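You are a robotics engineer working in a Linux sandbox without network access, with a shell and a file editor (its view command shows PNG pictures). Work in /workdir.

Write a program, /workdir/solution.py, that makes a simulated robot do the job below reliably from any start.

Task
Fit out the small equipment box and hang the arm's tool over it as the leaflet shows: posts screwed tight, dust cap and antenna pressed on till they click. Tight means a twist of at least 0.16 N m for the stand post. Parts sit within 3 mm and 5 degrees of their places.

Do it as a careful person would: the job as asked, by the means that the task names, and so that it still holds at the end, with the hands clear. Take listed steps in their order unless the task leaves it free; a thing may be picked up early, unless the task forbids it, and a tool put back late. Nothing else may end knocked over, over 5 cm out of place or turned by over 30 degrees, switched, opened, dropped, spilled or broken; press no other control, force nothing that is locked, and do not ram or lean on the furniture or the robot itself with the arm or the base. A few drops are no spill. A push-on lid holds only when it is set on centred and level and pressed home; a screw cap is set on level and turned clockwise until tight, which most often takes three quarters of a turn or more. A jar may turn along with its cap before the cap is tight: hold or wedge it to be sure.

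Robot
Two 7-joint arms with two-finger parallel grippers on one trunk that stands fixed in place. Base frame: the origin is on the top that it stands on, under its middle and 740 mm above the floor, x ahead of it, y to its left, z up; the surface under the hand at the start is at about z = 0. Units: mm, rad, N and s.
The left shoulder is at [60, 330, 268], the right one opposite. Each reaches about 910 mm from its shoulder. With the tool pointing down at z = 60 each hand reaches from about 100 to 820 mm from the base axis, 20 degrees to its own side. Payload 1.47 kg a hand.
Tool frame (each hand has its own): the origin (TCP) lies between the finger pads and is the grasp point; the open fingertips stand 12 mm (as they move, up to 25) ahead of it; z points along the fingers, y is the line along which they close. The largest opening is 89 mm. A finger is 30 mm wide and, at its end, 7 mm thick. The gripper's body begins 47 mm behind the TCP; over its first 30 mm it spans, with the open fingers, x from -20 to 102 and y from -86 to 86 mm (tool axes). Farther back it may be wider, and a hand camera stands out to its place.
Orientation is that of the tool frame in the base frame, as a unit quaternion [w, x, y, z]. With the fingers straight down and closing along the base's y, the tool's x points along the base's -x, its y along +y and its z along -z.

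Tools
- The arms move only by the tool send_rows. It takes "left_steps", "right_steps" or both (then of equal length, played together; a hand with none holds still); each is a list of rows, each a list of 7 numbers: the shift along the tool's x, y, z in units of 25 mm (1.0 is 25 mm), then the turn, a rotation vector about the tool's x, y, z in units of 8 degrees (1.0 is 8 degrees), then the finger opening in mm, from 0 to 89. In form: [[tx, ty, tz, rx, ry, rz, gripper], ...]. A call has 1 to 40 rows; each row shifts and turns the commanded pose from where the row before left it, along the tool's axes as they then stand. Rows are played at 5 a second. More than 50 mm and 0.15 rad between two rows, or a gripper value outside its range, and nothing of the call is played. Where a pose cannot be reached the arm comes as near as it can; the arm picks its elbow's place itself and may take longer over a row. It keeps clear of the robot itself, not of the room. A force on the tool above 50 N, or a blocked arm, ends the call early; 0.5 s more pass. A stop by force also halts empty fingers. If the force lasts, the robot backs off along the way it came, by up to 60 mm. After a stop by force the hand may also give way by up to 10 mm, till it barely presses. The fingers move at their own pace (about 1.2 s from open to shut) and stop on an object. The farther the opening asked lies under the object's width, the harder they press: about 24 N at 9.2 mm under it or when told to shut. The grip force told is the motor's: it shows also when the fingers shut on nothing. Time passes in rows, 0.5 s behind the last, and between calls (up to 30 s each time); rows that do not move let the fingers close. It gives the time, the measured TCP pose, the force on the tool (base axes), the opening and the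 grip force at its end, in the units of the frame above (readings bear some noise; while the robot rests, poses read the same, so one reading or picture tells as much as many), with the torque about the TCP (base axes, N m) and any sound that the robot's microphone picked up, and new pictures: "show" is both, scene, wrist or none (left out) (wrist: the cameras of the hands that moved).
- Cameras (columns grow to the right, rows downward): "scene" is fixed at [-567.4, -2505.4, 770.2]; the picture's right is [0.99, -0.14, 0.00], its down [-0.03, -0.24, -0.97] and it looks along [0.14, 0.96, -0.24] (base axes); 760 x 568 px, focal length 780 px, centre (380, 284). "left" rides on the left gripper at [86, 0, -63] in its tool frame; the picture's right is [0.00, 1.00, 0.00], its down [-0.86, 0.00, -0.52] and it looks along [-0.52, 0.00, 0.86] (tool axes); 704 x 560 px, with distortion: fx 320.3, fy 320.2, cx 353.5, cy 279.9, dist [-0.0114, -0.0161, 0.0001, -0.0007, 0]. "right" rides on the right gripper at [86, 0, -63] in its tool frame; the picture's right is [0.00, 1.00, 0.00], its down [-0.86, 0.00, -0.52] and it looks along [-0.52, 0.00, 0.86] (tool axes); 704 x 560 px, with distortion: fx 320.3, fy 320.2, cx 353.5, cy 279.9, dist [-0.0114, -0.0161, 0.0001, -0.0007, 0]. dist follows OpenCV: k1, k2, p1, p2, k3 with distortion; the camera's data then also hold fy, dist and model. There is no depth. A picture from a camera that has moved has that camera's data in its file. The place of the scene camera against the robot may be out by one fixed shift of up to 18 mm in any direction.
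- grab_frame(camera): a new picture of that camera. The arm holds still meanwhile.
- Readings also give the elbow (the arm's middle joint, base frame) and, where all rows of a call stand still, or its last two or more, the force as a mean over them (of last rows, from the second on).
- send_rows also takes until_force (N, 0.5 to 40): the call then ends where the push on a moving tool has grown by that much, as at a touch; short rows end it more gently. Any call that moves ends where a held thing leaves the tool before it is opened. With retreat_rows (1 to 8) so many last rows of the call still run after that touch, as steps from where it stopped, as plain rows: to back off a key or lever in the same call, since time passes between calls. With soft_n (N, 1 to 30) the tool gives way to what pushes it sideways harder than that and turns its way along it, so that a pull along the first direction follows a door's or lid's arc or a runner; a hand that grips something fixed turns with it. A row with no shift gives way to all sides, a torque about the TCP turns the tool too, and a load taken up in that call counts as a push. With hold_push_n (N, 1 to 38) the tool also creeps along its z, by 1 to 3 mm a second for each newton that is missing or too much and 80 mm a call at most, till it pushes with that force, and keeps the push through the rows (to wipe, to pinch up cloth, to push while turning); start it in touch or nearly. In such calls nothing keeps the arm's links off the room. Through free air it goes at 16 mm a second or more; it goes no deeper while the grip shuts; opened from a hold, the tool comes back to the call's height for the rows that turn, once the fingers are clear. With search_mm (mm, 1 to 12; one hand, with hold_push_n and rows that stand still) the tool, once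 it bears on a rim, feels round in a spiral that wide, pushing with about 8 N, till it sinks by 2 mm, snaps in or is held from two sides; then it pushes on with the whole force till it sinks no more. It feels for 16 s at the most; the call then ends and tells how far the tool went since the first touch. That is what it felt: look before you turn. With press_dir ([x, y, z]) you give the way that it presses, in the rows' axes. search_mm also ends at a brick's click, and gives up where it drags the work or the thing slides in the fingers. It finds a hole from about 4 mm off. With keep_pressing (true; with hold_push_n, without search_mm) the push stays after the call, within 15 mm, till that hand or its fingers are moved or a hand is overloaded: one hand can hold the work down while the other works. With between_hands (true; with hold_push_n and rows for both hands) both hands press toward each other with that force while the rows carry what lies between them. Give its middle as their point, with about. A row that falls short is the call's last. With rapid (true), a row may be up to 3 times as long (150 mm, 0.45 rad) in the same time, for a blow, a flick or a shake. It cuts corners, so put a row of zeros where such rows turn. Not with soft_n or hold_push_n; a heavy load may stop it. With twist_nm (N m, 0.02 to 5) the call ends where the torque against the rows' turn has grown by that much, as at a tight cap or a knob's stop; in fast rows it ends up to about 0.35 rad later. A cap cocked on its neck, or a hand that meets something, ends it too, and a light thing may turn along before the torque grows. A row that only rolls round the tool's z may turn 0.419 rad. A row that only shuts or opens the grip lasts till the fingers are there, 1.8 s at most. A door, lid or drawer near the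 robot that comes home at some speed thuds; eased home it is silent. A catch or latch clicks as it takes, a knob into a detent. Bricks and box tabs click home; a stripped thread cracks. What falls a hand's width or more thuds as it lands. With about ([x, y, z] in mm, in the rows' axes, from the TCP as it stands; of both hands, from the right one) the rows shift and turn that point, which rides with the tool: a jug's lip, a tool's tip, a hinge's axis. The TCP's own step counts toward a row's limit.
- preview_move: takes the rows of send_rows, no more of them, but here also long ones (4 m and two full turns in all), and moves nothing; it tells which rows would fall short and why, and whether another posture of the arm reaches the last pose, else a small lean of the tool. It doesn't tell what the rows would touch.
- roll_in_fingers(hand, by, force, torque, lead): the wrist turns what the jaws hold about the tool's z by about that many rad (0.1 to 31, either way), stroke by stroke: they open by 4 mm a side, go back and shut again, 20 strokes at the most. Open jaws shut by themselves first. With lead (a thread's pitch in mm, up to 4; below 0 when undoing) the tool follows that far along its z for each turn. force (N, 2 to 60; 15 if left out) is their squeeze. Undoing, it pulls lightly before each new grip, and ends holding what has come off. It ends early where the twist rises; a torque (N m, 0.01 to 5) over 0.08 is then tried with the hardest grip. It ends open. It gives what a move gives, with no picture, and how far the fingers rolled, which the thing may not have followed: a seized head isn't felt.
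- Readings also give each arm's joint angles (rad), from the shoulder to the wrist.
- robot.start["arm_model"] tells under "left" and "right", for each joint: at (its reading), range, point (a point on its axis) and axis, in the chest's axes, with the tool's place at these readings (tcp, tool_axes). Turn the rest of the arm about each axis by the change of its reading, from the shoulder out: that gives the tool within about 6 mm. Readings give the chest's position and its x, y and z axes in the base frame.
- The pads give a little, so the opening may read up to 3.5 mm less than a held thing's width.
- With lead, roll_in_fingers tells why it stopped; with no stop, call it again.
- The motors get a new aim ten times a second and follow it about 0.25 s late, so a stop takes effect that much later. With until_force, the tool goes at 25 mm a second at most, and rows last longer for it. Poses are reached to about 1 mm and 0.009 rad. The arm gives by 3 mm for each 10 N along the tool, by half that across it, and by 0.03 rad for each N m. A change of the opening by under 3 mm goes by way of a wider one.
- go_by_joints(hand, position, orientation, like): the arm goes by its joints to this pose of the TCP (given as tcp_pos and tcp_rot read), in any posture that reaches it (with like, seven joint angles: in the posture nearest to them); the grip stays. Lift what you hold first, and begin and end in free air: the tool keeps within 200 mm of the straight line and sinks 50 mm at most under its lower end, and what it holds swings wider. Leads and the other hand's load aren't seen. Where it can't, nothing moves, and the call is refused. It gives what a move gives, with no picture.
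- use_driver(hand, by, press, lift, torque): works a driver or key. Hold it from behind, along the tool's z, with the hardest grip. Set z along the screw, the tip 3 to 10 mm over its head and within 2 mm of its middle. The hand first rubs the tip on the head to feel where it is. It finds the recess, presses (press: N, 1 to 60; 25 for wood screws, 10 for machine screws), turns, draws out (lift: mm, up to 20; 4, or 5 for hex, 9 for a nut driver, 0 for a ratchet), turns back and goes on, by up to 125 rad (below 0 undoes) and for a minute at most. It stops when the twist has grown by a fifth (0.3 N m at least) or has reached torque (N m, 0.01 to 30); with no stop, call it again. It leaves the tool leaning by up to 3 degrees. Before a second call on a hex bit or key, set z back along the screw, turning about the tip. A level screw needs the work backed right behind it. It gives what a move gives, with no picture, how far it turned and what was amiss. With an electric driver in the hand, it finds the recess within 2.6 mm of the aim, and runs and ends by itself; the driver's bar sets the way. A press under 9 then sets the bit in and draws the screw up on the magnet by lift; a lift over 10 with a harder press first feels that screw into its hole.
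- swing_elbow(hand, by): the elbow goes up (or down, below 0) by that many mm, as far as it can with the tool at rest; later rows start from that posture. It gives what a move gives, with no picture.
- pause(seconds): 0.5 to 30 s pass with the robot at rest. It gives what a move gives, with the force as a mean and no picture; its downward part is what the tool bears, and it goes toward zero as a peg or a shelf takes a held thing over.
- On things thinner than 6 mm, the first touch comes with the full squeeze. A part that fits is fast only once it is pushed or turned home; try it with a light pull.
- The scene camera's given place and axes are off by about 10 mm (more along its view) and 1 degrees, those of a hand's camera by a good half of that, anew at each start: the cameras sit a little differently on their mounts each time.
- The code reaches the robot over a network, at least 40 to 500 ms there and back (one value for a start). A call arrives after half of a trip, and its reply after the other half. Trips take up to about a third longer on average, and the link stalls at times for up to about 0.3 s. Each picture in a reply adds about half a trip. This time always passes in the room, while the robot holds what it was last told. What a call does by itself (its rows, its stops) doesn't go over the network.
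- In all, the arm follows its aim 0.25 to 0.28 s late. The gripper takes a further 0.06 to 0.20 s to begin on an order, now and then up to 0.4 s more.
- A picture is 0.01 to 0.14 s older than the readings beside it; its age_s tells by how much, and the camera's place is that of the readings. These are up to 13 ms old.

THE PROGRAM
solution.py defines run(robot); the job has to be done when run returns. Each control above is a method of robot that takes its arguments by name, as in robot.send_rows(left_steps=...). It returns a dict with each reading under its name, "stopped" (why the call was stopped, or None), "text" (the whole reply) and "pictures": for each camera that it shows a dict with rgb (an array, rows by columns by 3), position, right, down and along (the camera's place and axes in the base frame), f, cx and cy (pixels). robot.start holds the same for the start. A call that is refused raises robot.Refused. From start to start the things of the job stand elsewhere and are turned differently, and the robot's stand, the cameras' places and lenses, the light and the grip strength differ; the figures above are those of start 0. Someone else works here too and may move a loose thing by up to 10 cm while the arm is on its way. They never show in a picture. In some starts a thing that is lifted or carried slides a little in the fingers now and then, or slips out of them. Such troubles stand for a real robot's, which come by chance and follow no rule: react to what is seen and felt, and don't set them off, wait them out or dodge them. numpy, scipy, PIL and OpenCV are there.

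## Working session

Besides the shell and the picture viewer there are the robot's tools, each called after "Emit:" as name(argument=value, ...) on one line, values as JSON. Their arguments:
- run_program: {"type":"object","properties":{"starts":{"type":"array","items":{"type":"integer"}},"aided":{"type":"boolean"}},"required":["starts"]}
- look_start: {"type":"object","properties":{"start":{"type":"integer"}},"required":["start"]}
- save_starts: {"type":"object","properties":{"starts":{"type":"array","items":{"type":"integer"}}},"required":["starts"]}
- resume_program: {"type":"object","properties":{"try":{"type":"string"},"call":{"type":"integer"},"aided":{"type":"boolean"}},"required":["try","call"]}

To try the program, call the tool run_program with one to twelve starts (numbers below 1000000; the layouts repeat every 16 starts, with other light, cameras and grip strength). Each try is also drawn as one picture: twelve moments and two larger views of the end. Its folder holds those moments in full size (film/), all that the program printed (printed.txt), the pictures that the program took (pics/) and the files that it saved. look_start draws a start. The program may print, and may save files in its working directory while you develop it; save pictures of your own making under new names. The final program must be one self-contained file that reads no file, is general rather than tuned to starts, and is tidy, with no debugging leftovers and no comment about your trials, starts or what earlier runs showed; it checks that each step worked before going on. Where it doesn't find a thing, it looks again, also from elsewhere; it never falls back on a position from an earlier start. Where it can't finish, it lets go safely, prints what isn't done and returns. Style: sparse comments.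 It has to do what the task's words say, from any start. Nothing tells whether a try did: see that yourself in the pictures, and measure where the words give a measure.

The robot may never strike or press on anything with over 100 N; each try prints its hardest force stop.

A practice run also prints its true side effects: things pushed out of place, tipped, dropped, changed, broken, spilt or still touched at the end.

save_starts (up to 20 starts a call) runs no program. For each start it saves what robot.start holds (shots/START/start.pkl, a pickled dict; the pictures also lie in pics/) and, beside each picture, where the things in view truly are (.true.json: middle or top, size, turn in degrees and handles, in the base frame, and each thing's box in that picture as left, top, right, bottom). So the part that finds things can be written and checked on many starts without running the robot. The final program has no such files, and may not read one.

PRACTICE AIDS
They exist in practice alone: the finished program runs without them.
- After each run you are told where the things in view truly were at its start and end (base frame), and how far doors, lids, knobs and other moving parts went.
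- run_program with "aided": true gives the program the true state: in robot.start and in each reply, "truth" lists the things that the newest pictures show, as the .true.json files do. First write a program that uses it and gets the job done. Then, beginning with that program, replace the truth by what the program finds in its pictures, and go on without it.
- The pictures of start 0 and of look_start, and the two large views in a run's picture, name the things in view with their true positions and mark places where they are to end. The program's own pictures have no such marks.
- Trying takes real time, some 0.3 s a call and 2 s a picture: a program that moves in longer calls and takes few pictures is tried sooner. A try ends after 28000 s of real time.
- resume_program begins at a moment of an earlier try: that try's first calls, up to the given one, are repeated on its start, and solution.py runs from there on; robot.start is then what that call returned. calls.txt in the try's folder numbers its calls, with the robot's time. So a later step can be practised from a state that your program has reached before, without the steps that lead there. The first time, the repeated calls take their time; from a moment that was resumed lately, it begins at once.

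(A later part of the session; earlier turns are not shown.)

```bash
cd /workdir && cat src/10_* src/20_* src/30_*
```

```text
"""Fits out the equipment box and hangs the gripper tool over it. Units: mm, N, degrees."""
import itertools
import math
import re
from collections import namedtuple
from functools import cached_property, lru_cache
from operator import itemgetter

import cv2
import numpy as np
from scipy.optimize import least_squares
from scipy.spatial.transform import Rotation

HANDS = ("left", "right")
X, Y, Z = np.eye(3)
first = itemgetter(0)


# ---------------------------------------------------------------- frames

def frame(position=(0, 0, 0), rotation=None):
    T = np.eye(4)
    T[:3, 3] = position
    if rotation is not None:
        T[:3, :3] = rotation
    return T


def shift(x=0.0, y=0.0, z=0.0):
    return frame((x, y, z))


def up(pose, height):
    return shift(z=height) @ pose


def turn(axis, degrees):
    return frame(rotation=Rotation.from_rotvec(np.multiply(axis, math.radians(degrees))).as_matrix())


def inverse(T):
    return frame(-T[:3, :3].T @ T[:3, 3], T[:3, :3].T)


def apply(T, points):
    """Points moved by a pose, or by each of several poses."""
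    offset = T[:3, 3] if T.ndim == 2 else T[:, None, :3, 3]
    return np.asarray(points, float) @ T[..., :3, :3].swapaxes(-1, -2) + offset


def unit(v):
    return v / np.maximum(np.linalg.norm(v, axis=-1, keepdims=True), 1e-9)


def rotvec(R):
    return Rotation.from_matrix(R).as_rotvec()


def heading(v):
    return math.degrees(math.atan2(v[1], v[0]))


def lean(T):
    return math.degrees(math.acos(np.clip(T[2, 2], -1, 1)))


def gap(A, B):
    """Distance and angle between two poses."""
    return (float(np.linalg.norm(A[:3, 3] - B[:3, 3])),
            math.degrees(np.linalg.norm(rotvec(A[:3, :3].T @ B[:3, :3]))))


def nudged(T, twist, pivot):
    """T shifted by twist[:3] and turned by twist[3:] (degrees) about a point."""
    R = Rotation.from_rotvec(np.radians(twist[3:])).as_matrix()
    return frame(pivot + twist[:3] + R @ (T[:3, 3] - pivot), R @ T[:3, :3])


# ---------------------------------------------------------------- shapes

def block(hx, hy, z0, z1, x=0.0, y=0.0, r=0.0, edges="tbs"):
    """An upright prism; edges names what a camera can trust of it: top rim, bottom rim, sides."""
    return (x, y, z0, z1, hx, hy, r), edges


def rod(r, z0, z1, x=0.0, y=0.0, edges="tbs"):
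    return block(r, r, z0, z1, x, y, r, edges)


def ring(r, z, x=0.0, y=0.0):
    return rod(r, z, z, x, y, "t")


def outline(row, step):
    """Points and tangents round a prism's cross-section."""
    x, y, _, _, hx, hy, r = row
    points, tangents = [], []
    for k, (sx, sy) in enumerate(((1, 1), (-1, 1), (-1, -1), (1, -1))):
        corner = np.array([x + sx * (hx - r), y + sy * (hy - r)])
        n = max(4, round(r * 1.57 / step)) if r else 0
        for a in (k + (np.arange(n) + 0.5) / max(n, 1)) * math.pi / 2:
            points.append(corner + r * np.array([math.cos(a), math.sin(a)]))
            tangents.append([-math.sin(a), math.cos(a)])
        out = np.array([-math.sin(k * math.pi / 2), math.cos(k * math.pi / 2)])
        along = np.array([-out[1], out[0]])
        length = 2 * ((hy if k % 2 else hx) - r)
        n = round(length / step)
        for s in (np.arange(n) + 0.5) / max(n, 1) * length:
            points.append(corner + r * out + s * along)
            tangents.append(along)
    return np.array(points), np.array(tangents)


class Shape:
    """A union of upright prisms, used both to match pictures and to keep clear of things."""

    def __init__(self, *solids, step=2.5):
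        self.solids, self.step = solids, step
        rows = np.array([row for row, _ in solids], float)
        self.rows = rows[rows[:, 3] > rows[:, 2]]
        x, y, z0, z1, hx, hy, _ = self.rows.T
        low = np.array([(x - hx).min(), (y - hy).min(), z0.min()])
        high = np.array([(x + hx).max(), (y + hy).max(), z1.max()])
        self.middle, self.half = (low + high) / 2, (high - low) / 2
        self.radius = np.linalg.norm(self.half)
        points, tangents = [np.zeros((0, 3))], [np.zeros((0, 3))]
        for row, edges in solids:
            for z in [z for z, key in ((row[2], "b"), (row[3], "t")) if key in edges]:
                p, t = outline(row, step)
                points.append(np.c_[p, np.full(len(p), z)])
                tangents.append(np.c_[t, np.zeros(len(t))])
        self.rim, self.rim_tangents = np.vstack(points), np.vstack(tangents)

    def skin(self, step):
        """Points spread over the prisms' faces."""
        points = []
        for x, y, z0, z1, hx, hy, r in self.rows:
            half = np.array([hx, hy, (z1 - z0) / 2])
            axes = [np.linspace(-1, 1, 1 + math.ceil(2 * h / step)) for h in half]
            grid = np.stack(np.meshgrid(*axes), -1).reshape(-1, 3)
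            p = grid[np.abs(grid).max(1) == 1] * half
            core = np.clip(p[:, :2], r - half[:2], half[:2] - r)
            out = p[:, :2] - core
            p[:, :2] = core + unit(out) * np.minimum(r, np.linalg.norm(out, axis=1, keepdims=True))
            points.append(p + (x, y, (z0 + z1) / 2))
        return np.vstack(points)

    def distance(self, points):
        x, y, z0, z1, hx, hy, r = self.rows.T
        dx = np.abs(points[..., 0, None] - x) - hx + r
        dy = np.abs(points[..., 1, None] - y) - hy + r
        side = np.hypot(np.maximum(dx, 0), np.maximum(dy, 0)) + np.minimum(np.maximum(dx, dy), 0) - r
        dz = np.abs(points[..., 2, None] - (z0 + z1) / 2) - (z1 - z0) / 2
        outside = np.hypot(np.maximum(side, 0), np.maximum(dz, 0))
        return (outside + np.minimum(np.maximum(side, dz), 0)).min(-1)

    def hides(self, points, eye, grow):
        """Which points the shape, grown by so much, hides from the eye."""
        ray = eye - points
        ray = np.where(np.abs(ray) < 1e-6, 1e-6, ray)
        hidden = np.zeros(len(points), bool)
        for x, y, z0, z1, hx, hy, r in self.rows:
            o = points - (x, y, (z0 + z1) / 2)
            trim = 0 if r == hx else 0.3 * r
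            half = np.maximum(np.array([hx - trim, hy - trim, (z1 - z0) / 2]) + grow, 0)
            a, b = (-half - o) / ray, (half - o) / ray
            enter, leave = np.minimum(a, b).max(1), np.maximum(a, b).min(1)
            if r == hx:
                aa = (ray[:, :2] ** 2).sum(1)
                mid = -(o[:, :2] * ray[:, :2]).sum(1) / aa
                span = mid ** 2 - ((o[:, :2] ** 2).sum(1) - (r + grow) ** 2) / aa
                span = np.where(span > 0, np.sqrt(np.abs(span)), -1)
                enter, leave = np.maximum(enter, mid - span), np.minimum(leave, mid + span)
            hidden |= np.maximum(enter, 0) < np.minimum(leave, 1)
        return hidden

    def edges(self, eye):
        """Edge points seen from the eye, with their tangents."""
        points, tangents = [self.rim], [self.rim_tangents]
        for (x, y, z0, z1, hx, hy, r), edges in self.solids:
            if "s" not in edges:
                continue
            n = max(1, round((z1 - z0) / self.step))
            zs = z0 + (np.arange(n) + 0.5) / n * (z1 - z0)
            for sx, sy in itertools.product((1, -1), repeat=2):
                corner = np.array([x + sx * (hx - r), y + sy * (hy - r)])
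                to_eye = eye[:2] - corner
                spread = math.acos(min(1.0, r / max(np.linalg.norm(to_eye), 1e-6)))
                angles = math.atan2(to_eye[1], to_eye[0]) + np.array([spread, -spread] if r else [0])
                for out in np.c_[np.cos(angles), np.sin(angles)]:
                    if not r or (spread and out[0] * sx >= 0 and out[1] * sy >= 0):
                        points.append(np.c_[np.tile(corner + r * out, (n, 1)), zs])
                        tangents.append(np.tile(Z, (n, 1)))
        points, tangents = np.vstack(points), np.vstack(tangents)
        seen = ~self.hides(points, eye, -0.25)
        return points[seen], tangents[seen]


def clearance(points, solids, most):
    """Each point's distance from the nearest of the placed shapes, up to most."""
    flat = points.reshape(-1, 3)
    room, low, high = np.full(len(flat), float(most)), flat.min(0), flat.max(0)
    for shape, T in solids:
        middle = apply(T, shape.middle)
        if np.linalg.norm(middle - np.clip(middle, low, high)) < shape.radius + most:
            local = apply(inverse(T), flat)
            near = (np.abs(local - shape.middle) < shape.half + most).all(1)
            room[near] = np.minimum(room[near], shape.distance(local[near]))
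    return room.reshape(points.shape[:-1])


# ---------------------------------------------------------------- the things

LID = 70.0
POST_STUDS = ((-85, 36), (85, 36))
NEST_STUDS = ((-98, -50), (66, -50), (110, -50))
CONNECTOR, JACK = (-8, -58), (133, 70)
PEGS = ((-40, 50), (40, 50), (0, 0))

BOX = Shape(block(151, 91, 0, LID, r=15, edges="t"),
            *(rod(5, LID, 82.5, *p) for p in POST_STUDS),
            *(rod(5, LID, 80, *p) for p in NEST_STUDS),
            rod(14, LID, 76, *CONNECTOR, edges=""), rod(12.1, 76, 87.5, *CONNECTOR, edges="t"),
            rod(8.3, 87.5, 91, *CONNECTOR, edges=""), rod(3.8, 91, 100, *CONNECTOR, edges="t"),
            rod(9, LID, 76, *JACK, edges="t"), rod(4, 76, 86, *JACK, edges="s"), step=3)
PEG_BLOCK = Shape(block(60, 70, 0, 26), ring(4, 26, -30, -50), ring(4, 26, 30, -50),
                  *(rod(4, 26, 37, *p, edges="") for p in PEGS), step=4)
CRADLE = Shape(block(64.6, 40.2, 0, 2.5, edges="t"),
               *(block(3.8, 28, 2.5, 100, x, edges="ts") for x in (-35, 35)),
               *(block(3.8, 2.5, 100, 106, x, y, edges="") for x in (-35, 35) for y in (-25.5, 25.5)), step=5)
LEAFLET = Shape(block(210, 1, 0, 304, y=1), block(207, 70, 3, 130, y=72, edges=""), step=10)
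POST = Shape(rod(13, 0, 69, edges="bs"), rod(13.3, 69, 105.5, edges="ts"), rod(5, 105.5, 123, edges="s"))
ROUND_NEST = Shape(rod(25, 0, 35), rod(7, 35, 38, edges="b"), rod(4, 38, 54, edges="s"))
OBLONG_NEST = Shape(block(38.3, 22.3, 0, 36),
                    *(rod(7, 36, 39, x, edges="b") for x in (-22, 22)),
                    *(rod(4, 39, 54, x, edges="s") for x in (-22, 22)))
ANTENNA = Shape(rod(7.7, 0, 38, edges="bs"), rod(5, 38, 70, edges="s"), rod(4.1, 70, 101, edges="ts"))
CAP = Shape(rod(12.4, 0, 20), step=2)
BRIDGE = Shape(*(block(37, 28, 0, 12, x, edges="") for x in (-66, 66)),
               *(block(32, 4.5, 0, 12, y=y, edges="") for y in (-23.5, 23.5)),
               block(103, 28, 0, 0, edges="t"), block(103, 28, 12, 12, edges="t"), block(29, 19, 12, 12, edges="t"),
               *(ring(5.7, 12, x) for x in (-85, 85)), *(ring(4, 12, x) for x in (-45, 45)), step=3)
TOOL = Shape(block(20, 8, 0, 46, edges=""), block(24, 16.8, 46, 60, edges=""),
             block(27.7, 16.8, 60, 94.4, edges="s"),
             block(56, 22, 94.4, 101.7), rod(21.6, 101.7, 130, edges="ts"),
             ring(15.6, 130), ring(7.1, 130), *(ring(3.4, 101.7, x) for x in (-45, 45)))
PIN = Shape(rod(7.8, 0, 19.7), rod(2.8, -19, 0, edges="s"), rod(2, -21, -19, edges=""), step=1.5)

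UNSEEN, WOOD, LIGHT, GREY, DARK, RED, ORANGE, SALMON, YELLOW, BLUE = range(10)


def lying(height, tilt=90, axis=X):
    return shift(z=height) @ turn(axis, tilt)


class Kind:
    """A sort of thing. It looks the same every so many degrees (0: round), and lies in other ways after a fall."""

    def __init__(self, name, shape, paints, symmetry, rest=np.eye(4), falls=()):
        self.name, self.shape, self.paints, self.symmetry = name, shape, paints, symmetry
        self.rest, self.falls = rest, falls


METAL = (LIGHT, GREY, DARK)
KINDS = {kind.name: kind for kind in (
    Kind("box", BOX, METAL, 360),
    Kind("leaflet", LEAFLET, (LIGHT, GREY), 360, turn(X, -29)),
    Kind("peg block", PEG_BLOCK, (GREY, DARK), 360),
    Kind("cradle", CRADLE, (YELLOW,), 180),
    Kind("post", POST, (LIGHT, GREY), 0, falls=[lying(13.2)]),
    Kind("antenna", ANTENNA, (DARK,), 0, falls=[lying(8.3, 92)]),
    Kind("bridge", BRIDGE, (BLUE,), 180),
    Kind("tool", TOOL, METAL, 180, falls=[lying(13, 66, Y), lying(14, 85)]),
    Kind("round nest", ROUND_NEST, (ORANGE,), 0, falls=[lying(25), lying(42.7, 138)]),
    Kind("oblong nest", OBLONG_NEST, (SALMON,), 180, falls=[lying(22.3), lying(38.3, 90, Y), lying(41, 134)]),
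    Kind("cap", CAP, (YELLOW,), 0, falls=[lying(12.4)]),
    Kind("pin", PIN, (RED,), 0, lying(8)))}


class Seat:
    """A thing's place: its kind, what it goes on, its pose there, and how far above that it first meets it."""

    def __init__(self, name, base, pose, entry):
        self.name, self.base, self.pose, self.entry, self.rise = name, base, pose, entry, entry + 45


SEATS = [*(Seat("post", "box", shift(*stud, LID), 13) for stud in POST_STUDS),
         Seat("round nest", "box", shift(-98, -50, LID), 10),
         Seat("oblong nest", "box", shift(88, -50, LID), 10),
         Seat("antenna", "box", shift(*JACK, 76), 10),
         Seat("cap", "box", shift(*CONNECTOR, 88), 12),
         Seat("bridge", "box", shift(0, 36, 175.8), 18),
         Seat("tool", "bridge", shift(z=12 - 94.3), 95),
         *(Seat("pin", "tool", shift(x, 0, 101.8), 21) for x in (-45, 45))]
PITCH, THREAD, TIGHT = 1.5, 5, 0.3


# ---------------------------------------------------------------- the robot's build

DOWN = turn(Y, 180)
MOUNT = frame((86.15, 0.1, -63.65), turn(Y, -31.16)[:3, :3] @ turn(Z, 90)[:3, :3])
CAMERA_BODY = Shape(block(20, 22, -100, -52, x=92), block(32, 14, -150, -85, x=62))
POLE = [(Shape(rod(48, 0, 75), block(82, 27, 60, 92, x=-10)), np.eye(4)),
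        (Shape(rod(20, 0, 900)), shift(z=90) @ turn(Y, -16))]


def fingertip(opening):
    """How far the fingertips stand ahead of the TCP; they swing on 55 mm links."""
    return math.sqrt(55 ** 2 - (opening / 2 - 9) ** 2) - 30


@lru_cache(None)
def gripper(opening):
    tip, inner = fingertip(opening), opening / 2
    solids = [block(25, 52, -80, -47, x=5, r=12), block(38, 52, -150, -80, r=25)]
    for half, y0, y1, z0, z1 in ((15, inner, inner + 7, tip - 10, tip),
                                 (15, inner, inner + 13, tip - 42, tip - 10),
                                 (15, inner + 2, inner + 25, tip - 55, tip - 38),
                                 (13, 20, 52 + 0.76 * inner, -95, tip - 52)):
        solids += [block(half, (y1 - y0) / 2, z0, z1, y=side * (y0 + y1) / 2) for side in (1, -1)]
    return Shape(*solids)


@lru_cache(None)
def hand_skin(opening, step):
    """Points on a hand: this far apart at the fingers, wider on its body."""
    shape = gripper(opening)
    fingers, body = shape.skin(step), shape.skin(2.5 * step)
    return np.vstack([fingers[fingers[:, 2] > -20], body[body[:, 2] <= -20], CAMERA_BODY.skin(2.5 * step)])


class Arm:
    """One arm's joints, worked on many postures at once."""

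    GIRTHS = np.array([52] * 5 + [52] * 2 + [46] * 5 + [44] * 4)
    UPPER = 5
    # third, fifth and sixth joint of the postures from which a pose is sought
    SEEDS = np.array([(0, 0, 1.4), (0, 1.6, 1.4), (0, -1.6, 1.4), (0, 0, -0.8),
                      (0.6, -0.6, 1.4), (-0.6, 0.6, 1.4), (0.3, 2.7, -1.2), (-0.3, -2.7, -1.2)])

    def __init__(self, start, name):
        model = start["arm_model"][name]
        chest = frame(start["chest position"], np.transpose(start["chest axes"]))
        self.name, self.at = name, np.array(model["at"])
        self.low, self.high = np.transpose(model["range"])
        self.points, self.axes = apply(chest, model["point"]), unit(model["axis"] @ chest[:3, :3].T)
        self.tcp = chest @ frame(model["tcp"], np.transpose(model["tool_axes"]))
        self.foot = Shape(rod(63, 0, 12), rod(48, 0, 300)), shift(*self.points[0, :2])

    def forward(self, q):
        """The TCP's poses, and each joint's point and axis."""
        turns = Rotation.from_rotvec(((q - self.at)[..., None] * self.axes).reshape(-1, 3))
        turns = turns.as_matrix().reshape(-1, 7, 3, 3)
        moved, points, axes = np.tile(np.eye(4), (len(q), 1, 1)), [], []
        for i in range(7):
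            points.append(moved[:, :3, :3] @ self.points[i] + moved[:, :3, 3])
            axes.append(moved[:, :3, :3] @ self.axes[i])
            moved[:, :3, :3] = moved[:, :3, :3] @ turns[:, i]
            moved[:, :3, 3] = points[i] - moved[:, :3, :3] @ self.points[i]
        return moved @ self.tcp, np.stack(points, 1), np.stack(axes, 1)

    def solve(self, targets, q):
        """Postures near q that reach the targets with the third joint held, and their strain."""
        q = np.array(np.broadcast_to(q, (len(targets), 7)), float)
        for _ in range(25):
            poses, points, axes = self.forward(q)
            twist = targets[:, :3, :3] @ poses[:, :3, :3].swapaxes(1, 2)
            sine = (twist - twist.swapaxes(1, 2))[:, (2, 0, 1), (1, 2, 0)] / 2
            angle = np.arctan2(np.linalg.norm(sine, axis=1), (np.trace(twist, axis1=1, axis2=2) - 1) / 2)
            error = np.c_[(targets[:, :3, 3] - poses[:, :3, 3]) / 300, unit(sine) * angle[:, None]]
            if np.abs(error).max() < 1e-4:
                break
            slopes = np.concatenate([np.cross(axes, poses[:, None, :3, 3] - points) / 300, axes], 2)
            slopes[:, 2] = 0
            step = slopes @ np.linalg.solve(slopes.swapaxes(1, 2) @ slopes + 1e-3 * np.eye(6), error[..., None])
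            q += step[..., 0] / np.maximum(1, np.abs(step).max(1) / 0.5)
        q[:, ::2] = (q[:, ::2] + math.pi) % (2 * math.pi) - math.pi
        slack = np.minimum(q - self.low, self.high - q)
        strain = (0.3 * np.abs(q[:, 4]) + 0.1 * np.abs(q[:, 6]) + np.abs(q[:, 2]) + (q[:, 3] - 2.1) ** 2
                  + 5 * np.maximum(0.5 - slack, 0).sum(1) + 5 * np.maximum(0.4 - np.abs(q[:, 5]), 0)
                  + 1.5 * (q[:, 5] < 0))
        reached = (np.abs(error).max(1) < 2e-3) & (slack.min(1) > 0.1) & (q[:, 3] > 0.6)
        return q, np.where(reached, strain, np.inf)

    def postures(self, targets):
        """Several postures for each target, with their strain."""
        targets = np.repeat(targets, len(self.SEEDS), 0)
        wrist = targets[:, :3, 3] - 247 * targets[:, :3, 2] - self.points[0]
        q = np.tile([0, 0.2, 0, 2, 0, 0, 0], (len(targets), 1))
        q[:, [2, 4, 5]] = np.resize(self.SEEDS, (len(q), 3))
        q[:, 0] = np.arctan2(wrist[:, 1], wrist[:, 0]) * self.axes[0, 2] - q[:, 2]
        poses, _, axes = self.forward(q)
        x, wanted = poses[:, :3, 0], targets[:, :3, 0]
        q[:, 6] = np.arctan2((np.cross(x, wanted) * axes[:, 6]).sum(1), (x * wanted).sum(1))
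        q, strain = self.solve(targets, q)
        return q.reshape(-1, len(self.SEEDS), 7), strain.reshape(-1, len(self.SEEDS))

    def balls(self, q):
        """Middles of the balls that make up the links, from the shoulder out."""
        _, points, axes = self.forward(q)
        shoulder, top, elbow, wrist, flange = (points[:, i] for i in (1, 2, 3, 4, 6))
        crook = wrist - axes[:, 4] * ((wrist - elbow) * axes[:, 4]).sum(1, keepdims=True)
        knuckle = flange - axes[:, 6] * ((flange - wrist) * axes[:, 6]).sum(1, keepdims=True)
        return np.stack([*(shoulder + s * axes[:, 1] for s in (-50, 50)),
                         *(shoulder + s * (top - shoulder) for s in (0.3, 0.55, 0.8)),
                         *(elbow + s * axes[:, 3] for s in (-40, 40)),
                         *(crook + s * (wrist - crook) for s in (0.1, 0.28, 0.46, 0.64, 0.82)),
                         *(wrist + s * axes[:, 5] for s in (-35, 35)), knuckle, (knuckle + flange) / 2], 1)

    def body(self, q, opening):
        """The arm and its hand as placed shapes."""
        balls, pose = self.balls(q[None])[0], self.forward(q[None])[0][0]
        links = Shape(*(rod(r, z - 0.8 * r, z + 0.8 * r, x, y, "") for (x, y, z), r in zip(balls, self.GIRTHS)))
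        return [self.foot, (links, np.eye(4)), (gripper(opening), pose), (CAMERA_BODY, pose)]
```

```bash
cd /workdir && cat src/50_*
```

```text
# ---------------------------------------------------------------- ways to hold things

class Grasp:
    """The TCP's pose in a thing's frame, the thing's width there, and how much the grasp is to be avoided.

    A grasp that is not exact will do to set a thing down elsewhere, but not to fit it.
    """

    def __init__(self, pose, width, cost, exact=True):
        self.pose, self.width, self.cost, self.exact = pose, round(width), cost, exact
        self.opening = self.width + 10


# where a thing is gripped: the spot, the heading of the pads, the width, how far up the pads it lies, a cost
HOLDS = {"post": [((0, 0, 88), 0, 26.4, 14, 0)],
         "antenna": [((0, 0, 70), 0, 10.3, 16, 0)],
         "cap": [((0, 0, 11), 0, 25, 8, 0)],
         "round nest": [((0, 0, 20), 0, 50, 13, 0)],
         "oblong nest": [((0, 0, 20), 0, 44.6, 13, 0), ((0, 0, 20), 90, 76.6, 13, 2)],
         "bridge": [((0, 0, 7), 0, 55.7, 4.5, 0), ((40, 0, 7), 0, 55.7, 4.5, 3), ((-40, 0, 7), 0, 55.7, 4.5, 3),
                    ((66, 0, 7), 90, 74, 4.5, 4), ((-66, 0, 7), 90, 74, 4.5, 4)],
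         "tool": [((0, 0, 116), yaw, 43.2, 12, 0) for yaw in range(0, 180, 30)],
         "pin": [((0, 0, 11), 0, 16, 6, 0)]}


def skewed_pin_grasps():
    skin = PIN.skin(1.5)
    for tilt, skew, side in itertools.product((-105, -90, -75, 75, 90, 105),
                                              (-80, -70, -40, -20, 20, 40, 70, 80, 90), (0, -5, 5)):
        pose = shift(z=11 * (abs(skew) < 45)) @ turn(Y, tilt) @ DOWN @ turn(Z, skew) @ shift(side)
        x, y, _ = apply(inverse(pose), skin).T
        low, high = y[np.abs(x) < 15].min(), y[np.abs(x) < 15].max()
        for depth in (6, 4):
            cost = 8 + abs(abs(tilt) - 90) / 10 + abs(side) / 3 + 12 / depth + (45 - abs(abs(skew) - 45)) / 8
            yield Grasp(pose @ shift(0, (low + high) / 2, depth - fingertip(high - low)), high - low, cost, False)


@lru_cache(None)
def grasps(name):
    """All grasps of a kind of thing, the best first."""
    shape, found = KINDS[name].shape, list(skewed_pin_grasps()) if name == "pin" else []
    for spot, yaw, width, best, cost in HOLDS[name]:
        tips = np.array([(x, 0, fingertip(width)) for x in (-15, 15)])
        depths = {best} | {depth for depth in (10, 6, 4) if depth < best - 1}
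        for tilt, depth, side in itertools.product(range(-120, 121, 15), depths, (0, -8, 8, -11, 11)):
            pose = frame(spot) @ turn(Z, yaw) @ turn(Y, tilt) @ DOWN @ shift(side, 0, depth - fingertip(width))
            slant = min(abs(tilt), abs(abs(tilt) - 90) + 30) / 10
            grasp = Grasp(pose, width, cost + slant + (side / 8) ** 4 + 12 / depth - 12 / best,
                          name != "post" or tilt == side == 0)
            on_flange = name == "tool" and apply(pose, tips)[:, 2].min() < 103.5
            if not on_flange and shape.distance(apply(pose, hand_skin(grasp.opening, 8))).min() > 3:
                found.append(grasp)
    return sorted(found, key=lambda grasp: grasp.cost)


class Thing:
    """A thing and its pose, which follows the thing that it stands on."""

    def __init__(self, kind):
        self.kind, self.name, self.lost = kind, kind.name, True
        self.base = self.local = self.seat = None

    def put(self, pose, base=None):
        self.base, self.local, self.lost = base, inverse(base.pose) @ pose if base else pose, False

    def rides(self, other):
        return self is other or bool(self.base and self.base.rides(other))

    @property
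    def pose(self):
        return self.base.pose @ self.local if self.base else self.local

    @property
    def middle(self):
        return apply(self.pose, self.kind.shape.middle)


class Stance:
    """How a hand stands to take a thing up or set it down, with the postures behind and above it."""

    BACK = 80

    def __init__(self, hand, grasp, spin, pose, postures, cost):
        self.hand, self.grasp, self.spin, self.pose, self.cost = hand, grasp, spin, pose, cost
        self.at, self.behind, self.above = postures


Plan = namedtuple("Plan", "take leave goal cost")


# ---------------------------------------------------------------- keeping clear

class Bench:
    """What stands where, and how the arms get about between it."""

    MARGIN = 30
    WALLS = [(Shape(block(300, 400, -100, 1500)), shift(-430, 800)),
             (Shape(block(300, 400, -100, 1500)), shift(-430, -800))]

    def __init__(self, hands):
        self.hands, self.things = hands, []
        self.fixed = POLE + [hand.foot for hand in hands]

    def solids(self, *but):
        return [(thing.kind.shape, thing.pose) for thing in self.things if not thing.lost and thing not in but]

    def the(self, name):
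        return next(thing for thing in self.things if thing.name == name)

    def goal(self, seat):
        return self.the(seat.base).pose @ seat.pose

    def open_seats(self):
        return [seat for seat in SEATS if not any(thing.seat is seat for thing in self.things)]

    def loose(self, name):
        return [thing for thing in self.things if thing.name == name and not thing.seat]

    def riders(self, base):
        return [thing for thing in self.things if thing.rides(base)]

    def robot_room(self, hand, q, points, parked):
        """How far an arm keeps from the things, and it and the hand's points from where the robot won't go."""
        other = self.hands[1 - self.hands.index(hand)]
        balls, n = hand.balls(q), hand.UPPER
        upper, lower = balls[:, :n], balls[:, n:]
        arm = np.minimum(clearance(lower, self.solids(hand.load), 90), lower[..., 2]) - hand.GIRTHS[n:]
        points = np.concatenate([points, lower], 1)
        girths = np.r_[np.zeros(points.shape[1] - len(arm[0])), hand.GIRTHS[n:]]
        own = (np.linalg.norm(points[:, :, None] - upper[:, None], axis=3) - hand.GIRTHS[:n]).min(2)
        own = np.minimum(own, clearance(points, [hand.foot], 110)) - 12
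        own[:, -len(arm[0]):-4] = np.inf
        apart = clearance(points, other.body(other.parked if parked else other.joints, 89), 140) - 48
        robot = np.minimum(np.minimum(own, apart), clearance(points, POLE + self.WALLS, 90)) - girths
        return np.minimum(arm.min(1), robot.min(1))

    def stance(self, hand, thing, grasp, pose, rise, limit):
        """The best stance cheaper than the limit for holding a thing that stands at this pose."""
        solids = self.solids(thing) + self.fixed
        spins = spins_by(thing.kind.symmetry or (15 if lean(pose) < 45 else 7.5))
        targets = pose @ spins @ grasp.pose
        shut, wide = hand_skin(grasp.width, 8), hand_skin(grasp.opening, 6)
        use = (np.abs(targets[:, 2, 1]) < 0.2) & (targets[:, 2, 2] < 0.1)
        use[use] = (apply(targets[use], shut)[..., 2] > np.where(shut[:, 2] < -35, 20, 1.2)).all(1)
        if use.any():
            use[use] = clearance(apply(targets[use], shut), solids, 3).min(1) > 1.5
        if not use.any():
            return None
        spins, targets = spins[use], targets[use]
        postures, strains = hand.postures(targets)
        strains += np.array([[15 * abs(target[2, 1]) + hand.doubt(target)] for target in targets])
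        best, crowding = None, {}
        for i, k in zip(*np.unravel_index(np.argsort(strains, None), strains.shape)):
            if strains[i, k] >= limit:
                break
            backs = targets[i] @ [shift(z=-d) for d in (0, 12, 25, 50, Stance.BACK)]
            rises = [shift(z=d) for d in np.linspace(0, rise, 4)] @ targets[i]
            if i not in crowding:
                points = np.vstack([*apply(backs, wide), *apply(rises, shut)])
                touches = clearance(points, solids, 2).min() < 1.5
                crowding[i] = np.inf if touches else crowded(clearance(points + 10 * Z, solids, 12).min(), 1, 12)
            if strains[i, k] + crowding[i] >= limit:
                continue
            ends = np.array([targets[i], backs[-1], rises[-1]])
            q, strain = hand.solve(ends, postures[i, k])
            if np.abs(q - q[0]).max() < 1:
                room = self.robot_room(hand, q, apply(ends, hand_skin(grasp.opening, 20)), True).min()
                cost = strains[i, k] + strain.max() - strain[0] + crowding[i] + crowded(room, 6, 30)
                if cost < limit:
                    best, limit = Stance(hand, grasp, spins[i], targets[i], q, cost), cost
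        return best

    def plan(self, thing, source, goal, rise, limit, exact=True):
        """The cheapest way to take a thing up at the source and set it down at the goal."""
        best = None
        for grasp, hand in itertools.product(grasps(thing.kind.name), self.hands):
            spare = limit - grasp.cost
            if spare < 1 + limit / 5:
                break
            take = (grasp.exact or not exact) and self.stance(hand, thing, grasp, source, LIFT, spare)
            leave = take and self.stance(hand, thing, grasp, goal, rise, spare - take.cost)
            if leave:
                limit = grasp.cost + take.cost + leave.cost
                best = Plan(take, leave, goal, limit)
        return best

    def free_places(self, thing):
        """Roomy spots on the table, near the thing and within easy reach; for each, its poses there."""
        kind = thing.kind
        spots = np.mgrid[200:601:20, -560:561:20, 0:1].reshape(3, -1).T.astype(float)
        room = clearance(spots + 20 * Z, self.solids(thing) + self.fixed, 85 + kind.shape.radius)
        reach = np.min([np.linalg.norm(spots - hand.foot[1][:3, 3], axis=1) for hand in self.hands], 0)
        merit = room - 0.1 * np.linalg.norm(spots - thing.middle, axis=1) - 0.3 * np.abs(reach - 350)
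        merit[room < min(45 + kind.shape.radius, 20 + room.max() / 1.5)] = -np.inf
        yaws = range(0, 360 if lean(kind.rest) > 1 else kind.symmetry or 1, 90)
        for _ in range(4):
            if merit.max() > -np.inf:
                spot = spots[merit.argmax()]
                merit[np.linalg.norm(spots - spot, axis=1) < 200] = -np.inf
                yield [frame(spot) @ turn(Z, yaw) @ kind.rest for yaw in yaws]

    def relay(self, thing, goal, rise, limit, later):
        """A way to set the thing down elsewhere, from where it goes to its goal on the bench as it is later."""
        best = None
        for poses in self.free_places(thing):
            for pose in poses:
                onward = later.plan(thing, pose, goal, rise, min(limit - 1, 14))
                there = onward and self.plan(thing, thing.pose, pose, LIFT, limit - onward.cost, False)
                if there:
                    best, limit = there, there.cost + onward.cost
            if best:
                break
        return best

    def room(self, hand, way, parked=False):
        """The least room along straight moves of the joints through these postures."""
        q = np.vstack([np.linspace(a, b, 2 + int(np.abs(b - a).max() / 0.07)) for a, b in zip(way, way[1:])])
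        points = apply(hand.forward(q)[0], hand.skin)
        things = clearance(points, self.solids(hand.load), self.MARGIN).min()
        return min(things, points[..., 2].min(), self.robot_room(hand, q, points, parked).min() + self.MARGIN - 8)

    def shaft(self, hand, q):
        """Postures one above the other from this one up, as far as the way is clear."""
        way, need = [q], min(self.room(hand, [q, q]) - 3, 5)
        pose = hand.forward(q[None])[0]
        while pose[0, 2, 3] < 460:
            pose = shift(z=40) @ pose
            (above,), (strain,) = hand.solve(pose, way[-1])
            if strain == np.inf or np.abs(above - way[-1]).max() > 0.6 or self.room(hand, [way[-1], above]) < need:
                break
            way.append(above)
        return way

    def route(self, hand, goal, detour=0):
        """Postures that lead the arm to the goal: up, across with room to spare, and down."""
        start = hand.joints
        if not detour and self.room(hand, [start, goal]) >= self.MARGIN:
            return [start, goal]
        shafts = self.shaft(hand, start), self.shaft(hand, goal)
        heights = [hand.forward(np.array(shaft))[0][:, 2, 3] for shaft in shafts]
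        for level in [*np.arange(min(h[0] for h in heights) + 20, 480, 40), np.inf]:
            ends = [s[:1 + min((h < level).sum(), len(s) - 1)] for s, h in zip(shafts, heights)]
            up, down = ([*end[:-1:3], end[-1]] for end in ends)
            if not detour and self.room(hand, [up[-1], down[-1]]) >= self.MARGIN:
                return up + down[::-1]
        across = self.detour(hand, up[-1], down[-1], detour)
        return across and up[:-1] + across + down[-2::-1]

    def detour(self, hand, start, goal, seed):
        """A way between two postures, found by branching out from both of them at random."""
        need = min(self.MARGIN, *(self.room(hand, [q, q]) - 3 for q in (start, goal)))
        random, trees = np.random.default_rng(seed), ([[start]], [[goal]])

        def closest(tree, q):
            return min(tree, key=lambda way: np.linalg.norm(way[-1] - q) + 0.5 * len(way))

        for k in range(600):
            via = start + random.uniform(0.1, 0.9) * (goal - start) + min(k / 100, 1.2) * random.uniform(-1, 1, 7)
            via = np.clip(via, hand.low + 0.15, hand.high - 0.15)
            if abs(via[5]) < 0.3 or via[3] < 0.7 or self.room(hand, [via, via]) < need:
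                continue
            ways = [closest(tree, via) for tree in trees]
            clear = [self.room(hand, [way[-1], via]) >= need for way in ways]
            if all(clear):
                return ways[0] + [via] + ways[1][::-1]
            for tree, way in itertools.compress(zip(trees, ways), clear):
                tree.append(way + [via])
        return None

    def follow(self, hand, q):
        for detour in range(4):
            way = self.route(hand, q, detour)
            if not way:
                break
            if all(hand.swing(posture) for posture in way[1:]):
                return
        raise Blocked(f"the {hand.name} arm found no way")

    def park(self, hand):
        if np.abs(hand.joints - hand.parked).max() > 0.3:
            self.follow(hand, hand.parked)

    def travel(self, hand, q):
        """Takes a hand to a posture, with the other one out of the way."""
        self.park(self.hands[1 - self.hands.index(hand)])
        self.follow(hand, q)


LIFT, EASY = 60, 12


@lru_cache(None)
def spins_by(step):
    return np.array([turn(Z, angle) for angle in np.arange(0, 360, step)])


def crowded(room, least, ample):
    """The cost of having so little room."""
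    return np.inf if room < least else 8 * (max(ample - room, 0) / (ample - least)) ** 2
```

```bash
cd /workdir && cat src/60_* src/70_*
```

```text
# ---------------------------------------------------------------- working a hand

class Trouble(Exception):
    """Something did not go as planned; the step may be tried again."""


class Blocked(Trouble):
    """An arm could not get where it was sent."""


class Changed(Trouble):
    """Things no longer stand as the plan had them."""


class Hopeless(Exception):
    """The job cannot go on."""


class Link:
    """The robot's controls, its last reply, and whether the last thing heard was a part snapping home."""

    def __init__(self, robot):
        self.robot, self.reading, self.snapped = robot, robot.start, False

    def call(self, control, **arguments):
        reply = getattr(self.robot, control)(**arguments)
        for sound in re.findall("snap|click|pop", " ".join(re.findall("heard:.*", reply.get("text", "")))):
            self.snapped = sound != "pop"
        if "left_tcp_pos" in reply:
            self.reading = reply
        return reply


class Hand(Arm):
    """An arm with its gripper and camera, what it was last told, and what it holds."""

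    def __init__(self, link, name):
        super().__init__(link.reading, name)
        self.link, self.camera, self.failed = link, Camera(), []
        self.side = np.sign(self.points[0, 1])
        self.aim, self.opening = self.pose, 89
        self.load = self.grasp = self.taken_at = None
        self.parked = self.posture(shift(390, 520 * self.side, 400) @ turn(Z, 120 * self.side) @ DOWN)

    def read(self, key):
        return self.link.reading[f"{self.name}_{key}"]

    @property
    def pose(self):
        w, x, y, z = self.read("tcp_rot")
        return frame(self.read("tcp_pos"), Rotation.from_quat([x, y, z, w]).as_matrix())

    @property
    def joints(self):
        return np.array(self.read("joint angles"))

    @property
    def width(self):
        return min(max(round(self.read("grip_width")), 0), 89)

    @property
    def load_pose(self):
        return self.pose @ inverse(self.grasp.pose)

    @property
    def skin(self):
        """Points on the hand and on what it holds."""
        points = hand_skin(self.width, 15)
        if self.load:
            points = np.vstack([points, apply(inverse(self.grasp.pose), self.load.kind.shape.skin(15))])
        return points

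    def posture(self, pose):
        (postures,), (strains,) = self.postures(pose[None])
        return postures[strains.argmin()] if strains.min() < np.inf else None

    def doubt(self, pose):
        """A cost for poses near those that this hand has failed at."""
        gaps = (gap(pose, other) for other in self.failed)
        return sum(2 + 10 * (angle < 20) for distance, angle in gaps if distance < 30)

    def look(self):
        view = View(self.link.call("grab_frame", camera=self.name)["pictures"][self.name], self.camera, POLE)
        view.robot_parts = POLE + [(gripper(self.width), view.hand_pose)]
        return view

    def send(self, rows, **options):
        return self.link.call("send_rows", **{f"{self.name}_steps": rows}, show="none", **options)

    def grip(self, opening):
        self.opening = min(opening, 89)
        self.send([[0, 0, 0, 0, 0, 0, self.opening]])

    def check_load(self):
        """Follows the load, and tells if it has left the fingers."""
        if not self.load:
            return
        self.load.put(self.load_pose)
        if abs(self.width - self.grasp.width) > 3:
            self.grip(0)
            if self.width < 4:
                thing, self.load = self.load, None
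                thing.lost = True
                raise Trouble(f"the {thing.name} slipped out of the fingers")
            self.grasp = Grasp(self.grasp.pose, self.width, self.grasp.cost, self.grasp.exact)

    def line(self, *poses, step=25, **options):
        """Goes straight through these poses; tells whether it got to the last."""
        rows, last = [], self.aim
        for pose in poses:
            distance, angle = gap(last, pose)
            n = max(1, math.ceil(distance / step), math.ceil(angle / 6))
            twist = rotvec(last[:3, :3].T @ pose[:3, :3]) / n
            for k in range(n):
                axes = last[:3, :3] @ Rotation.from_rotvec(twist * k).as_matrix()
                move = axes.T @ (pose[:3, 3] - last[:3, 3]) / n
                rows.append([*(move / 25).tolist(), *(np.degrees(twist) / 8).tolist(), self.opening])
            last = pose
        replies = (self.send(rows[k:k + 40], **options) for k in range(0, len(rows), 40))
        arrived = not any(reply["stopped"] or "out of reach" in reply["text"] for reply in replies)
        self.aim = last if arrived else self.pose
        self.check_load()
        return arrived

    def feel(self, *poses, step=10, force=5):
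        """Goes from pose to pose until it touches something, making up for the error seen at each."""
        lag = np.zeros(3)
        for pose in poses:
            if not self.line(shift(*lag) @ pose, step=step, until_force=force):
                return False
            lag = np.clip(lag + 0.7 * (pose - self.pose)[:3, 3], -2.5, 2.5)
        return True

    def press(self, force, **options):
        """Pushes straight down with so many newtons, and then eases any sideways strain."""
        self.send([[0, 0, 0, 0, 0, 0, self.opening]] * 4, hold_push_n=force,
                  press_dir=(-self.pose[2, :3]).tolist(), **options)
        self.aim = self.pose
        self.check_load()
        for _ in range(3):
            strain = np.multiply(self.read("wrist_force"), (1, 1, 0))
            if np.linalg.norm(strain) > 4:
                self.line(shift(*0.2 * strain) @ self.aim)
                self.aim = self.pose

    def roll(self, by, **options):
        reply = self.link.call("roll_in_fingers", hand=self.name, by=by, force=30,
                               lead=math.copysign(PITCH, by), **options)
        self.aim, self.opening = self.pose, self.width
        return reply["text"]

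    def swing(self, q):
        """Goes by its joints to this posture, in parts where the tool would stray; tells whether it may."""
        postures = np.linspace(self.joints, q, 9)
        path = self.forward(postures)[0]
        places = path[:, :3, 3]
        stray = np.linalg.norm(places - np.linspace(places[0], places[-1], 9), axis=1).max()
        if stray > 140 or places[:, 2].min() < places[[0, -1], 2].min() - 30:
            return self.swing(max(postures[[4, 3, 5]], key=lambda via: min(abs(via[5]), 0.4))) and self.swing(q)
        x, y, z, w = Rotation.from_matrix(path[-1, :3, :3]).as_quat().tolist()
        try:
            reply = self.link.call("go_by_joints", hand=self.name, position=places[-1].tolist(),
                                   orientation=[w, x, y, z], like=q.tolist())
        except self.link.robot.Refused:
            return False
        arrived = not reply["stopped"] and gap(self.pose, path[-1])[0] < 10
        self.aim = path[-1] if arrived else self.pose
        self.check_load()
        if not arrived:
            raise Blocked(f"the {self.name} arm was stopped on its way")
        return True


# ---------------------------------------------------------------- looking

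# the left camera's places for a survey of the bench, with the hand's heading and lean
SURVEY = (((520, 400, 470), 90, 20), ((540, 330, 480), 170, 5), ((420, 110, 480), 180, 20),
          ((330, 130, 450), 140, -5), ((230, 110, 470), 230, 20), ((260, 480, 470), 200, 15),
          ((330, 300, 470), 290, 0))
STOCK = ("box", "leaflet", "peg block", "cradle", "post", "post", "antenna", "bridge", "tool",
         "round nest", "oblong nest", "cap", "pin", "pin")
# how well pictures bear out a pose that is wrong, that may be right, that is right, and that cannot be bettered
BELIED, LIKELY, SURE, CLEAR = 0.18, 0.33, 0.45, 0.7


def around(thing, margin):
    reach = thing.kind.shape.radius + margin
    return thing.middle[:2] - reach, thing.middle[:2] + reach


class Scout:
    """Finds out with the hands' cameras what stands where."""

    def __init__(self, bench):
        self.bench, self.hands = bench, bench.hands

    def others(self, thing):
        return self.bench.solids(*self.bench.riders(thing)) + self.bench.fixed

    def look_from(self, stops):
        views = []
        for hand, q in stops:
            try:
                if q is not None:
                    self.bench.travel(hand, q)
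                    views.append(hand.look())
            except Blocked:
                continue
        return views

    def survey(self, aside=np.eye(4)):
        return self.look_from(
            (hand, hand.posture(shift(x, y * hand.side, z) @ turn(Z, yaw * hand.side) @ aside @ turn(Y, tilt)
                                @ DOWN @ frame(-MOUNT[:3, 3])))
            for hand in self.hands for (x, y, z), yaw, tilt in SURVEY)

    def viewpoints(self, spot, count, blockers, distance=290):
        """Hands and postures that see a spot from well spread sides."""
        poses = np.array([frame(spot) @ turn(Z, yaw) @ turn(Y, tilt) @ DOWN @ shift(50, 0, -distance)
                          for tilt in (10, -10, 30) for yaw in range(0, 360, 45)])
        options, chosen = [], []
        for hand in self.hands:
            for pose, postures, strains in zip(poses, *hand.postures(poses)):
                q, eye = postures[strains.argmin()], apply(pose, MOUNT[:3, 3])
                if strains.min() < 4 and self.bench.room(hand, [q, q], True) >= Bench.MARGIN:
                    blocked = hidden(spot + np.array([[0, 0, 5]]), eye, blockers, 0)[0]
                    options.append((strains.min() + 3 * blocked + 3 * bool(hand.load), hand, q, eye))

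        def cost(option):
            strain, hand, _, eye = option
            return strain + sum(max(4 - np.linalg.norm(eye - e) / 40, 0) + 0.5 * (h is not hand)
                                for _, h, _, e in chosen)

        while options and len(chosen) < count:
            chosen.append(options.pop(int(np.argmin([cost(option) for option in options]))))
        return sorted(((hand, q) for _, hand, q, _ in chosen), key=lambda stop: (stop[0].name, stop[1][6]))

    def take_stock(self):
        for hand in self.hands:
            hand.line(up(hand.aim, max(410 - hand.aim[2, 3], 0)), step=40)
        views = self.survey()
        calibrate(views)
        for hand in self.hands:
            balance(hand.camera, [view for view in views if view.camera is hand.camera])
        self.bench.things = [Thing(KINDS[name]) for name in STOCK]
        votes = Votes(views)
        for thing in self.bench.things:
            self.locate(thing, votes)
        self.comb()

    def candidates(self, thing, votes):
        """Scores and poses of a thing, and what it would stand on, the likeliest places first."""
        kind, others, views = thing.kind, self.others(thing), votes.views
        box, block = self.bench.the("box"), self.bench.the("peg block")
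        if thing.base and not thing.lost:
            yield *settle(kind, thing.pose, views, others, 4, thing.rides(box)), thing.base
        if kind.name in ("post", "antenna") and not block.lost:
            poses = [block.pose @ shift(*peg, 26) for peg in PEGS]
            free = [T for T in poses if clearance(apply(T, [(0, 0, 30)]), others, 10)[0] > 5]
            yield *max((settle(kind, T, views, others, 1.5) for T in free), key=first), block
        yield *self.lying_at(0, kind, votes, others), None
        for seat in self.bench.open_seats():
            base = self.bench.the(seat.base)
            if seat.name == kind.name and base.rides(box) and not box.lost:
                poses = (up(self.bench.goal(seat), height) for height in (3, 11))
                yield *max((settle(kind, T, views, others, 5, True) for T in poses), key=first), base
        for base, height in ((box, LID), (block, 26)):
            if kind.name in HOLDS and not base.lost:
                yield *self.lying_at(height, kind, votes, others), base

    @staticmethod
    def lying_at(height, kind, votes, others):
        best = find(kind, up(kind.rest, height), votes, others)
        for fall in kind.falls if best[0] < CLEAR else ():
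            best = max(best, find(kind, up(fall, height), votes, others, True), key=first)
        return best

    def locate(self, thing, votes):
        best = 0.0, None, None
        for found in self.candidates(thing, votes):
            best = max(best, found, key=first)
            if best[0] > SURE:
                break
        thing.lost = best[0] < LIKELY
        if not thing.lost:
            thing.put(*best[1:])

    def belied(self, thing, views):
        """Whether pictures show a loose thing's place well, but not the thing."""
        if thing.lost or thing.seat or any(hand.load is thing for hand in self.hands):
            return False
        score, shown = match(thing.kind.shape, thing.pose, views, self.bench.solids(thing) + self.bench.fixed)
        return score < BELIED and shown > 0.35

    def review(self, views, patch, wanted=None):
        """Locates anew what is lost or has been moved."""
        votes = Votes(views, patch)
        for thing in self.bench.things:
            if thing is wanted or thing.lost or self.belied(thing, views):
                self.locate(thing, votes)

    def comb(self):
        """Looks over the whole bench again, from other places each time, until all is found."""
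        things = self.bench.things
        for aside in (shift(20, 0, -20) @ turn(Z, 25), shift(-20, 0, -40) @ turn(Z, -25)):
            if any(thing.lost for thing in things):
                self.review(self.survey(aside), BENCH)
        for thing in [thing for thing in things if thing.lost]:
            if thing.name not in ("leaflet", "cradle"):
                raise Hopeless(f"the {thing.name} is nowhere to be seen")
            things.remove(thing)

    def hunt(self, thing):
        """Finds a thing anew: around where it last was, and then all over the bench."""
        spot = thing.middle * (1, 1, thing.rides(self.bench.the("box")))
        views = self.look_from(self.viewpoints(spot, 4, self.others(thing)))
        self.review(views, around(thing, 200), thing)
        self.comb()

    def refit(self, thing, view, size=5):
        """Corrects a loose thing's pose from a close picture; tells how well that bears it out."""
        score, pose = settle(thing.kind, thing.pose, [view], self.others(thing), size)
        if score < CLEAR and not thing.base:
            farther = find(thing.kind, thing.pose, Votes([view], around(thing, 110)), self.others(thing))
            if farther[0] > max(score + 0.1, SURE):
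                score, pose = farther
        if score > LIKELY:
            thing.put(pose, thing.base)
        return score

    def confirm(self, thing, view):
        """Corrects the well known pose of a thing and what is fitted to it: a little, unless it has clearly changed."""
        kind, pose, others = thing.kind, thing.pose, self.others(thing)
        group = Group([(part.kind.shape, inverse(pose) @ part.pose)
                       for part in self.bench.riders(thing) if not part.lost])
        kept = polish(group, pose, [view], others, freedom(kind, pose, 0.15))
        moved = seek(group, pose, [view], others, freedom(kind, pose, 5))
        moved = polish(group, moved, [view], others, freedom(kind, pose, 3))
        (score, shown), (gain, _) = (match(group, T, [view], others) for T in (kept, moved))
        if max(score, gain) > LIKELY:
            thing.put(moved if gain > score + 0.12 else kept, thing.base)
        return max(score, gain) > LIKELY or shown < 0.05

    def refit_load(self, hand, view):
        """Corrects how a thing sits in the fingers: it may have slid down, and swung about the pads."""
        tool, grasp, shape = view.hand_pose, hand.grasp, hand.load.kind.shape
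        pose, across = tool @ inverse(grasp.pose), tool[:3, 1]
        arm = apply(pose, shape.middle) - apply(tool, (0, 0, fingertip(grasp.width) - 7))
        down_when_taken = tool[:3, :3] @ hand.taken_at[2, :3]
        slides = np.c_[[1.5 * Z, 1.5 * down_when_taken, 0.3 * across], np.zeros((3, 3))]
        swing = 2 * np.r_[np.cross(across, arm) * math.radians(1), across]
        best = match(shape, pose, [view], [])[0], pose
        for moves, margin in ((slides, 0.05), (np.vstack([slides, swing]), 0.1)):
            for reach in (4, 12) if best[0] < LIKELY else (4,):
                fit = polish(shape, seek(shape, pose, [view], [], reach * moves), [view], [], moves)
                score = match(shape, fit, [view], [])[0]
                if score > max(best[0] + margin, LIKELY):
                    best = score, fit
        hand.grasp = Grasp(inverse(best[1]) @ tool, grasp.width, grasp.cost, grasp.exact)
        hand.load.put(best[1])
        return best[0]

    def seated(self, thing, pose, views):
        """Whether pictures show a thing at its seat, neither beside nor above it. Notes where it is."""
        kind, others, fits = thing.kind, self.bench.solids(thing) + self.bench.fixed, []
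        play = 2.5 if kind.name == "tool" else 1
        for height in (0, 5, 10, 15):
            T = seek(kind.shape, up(pose, height), views, others, freedom(kind, pose, play))
            T = polish(kind.shape, T, views, others, freedom(kind, pose, play / 5))
            astray = max(gap(T, up(pose, height))[0] - 1.5 * play, 0)
            fits.append((match(kind.shape, T, views, others)[0] - 0.1 * astray - 0.03 * bool(height), height, T))
        score, height, T = max(fits, key=first)
        thing.put(T, thing.base)
        return score > LIKELY and not height
```

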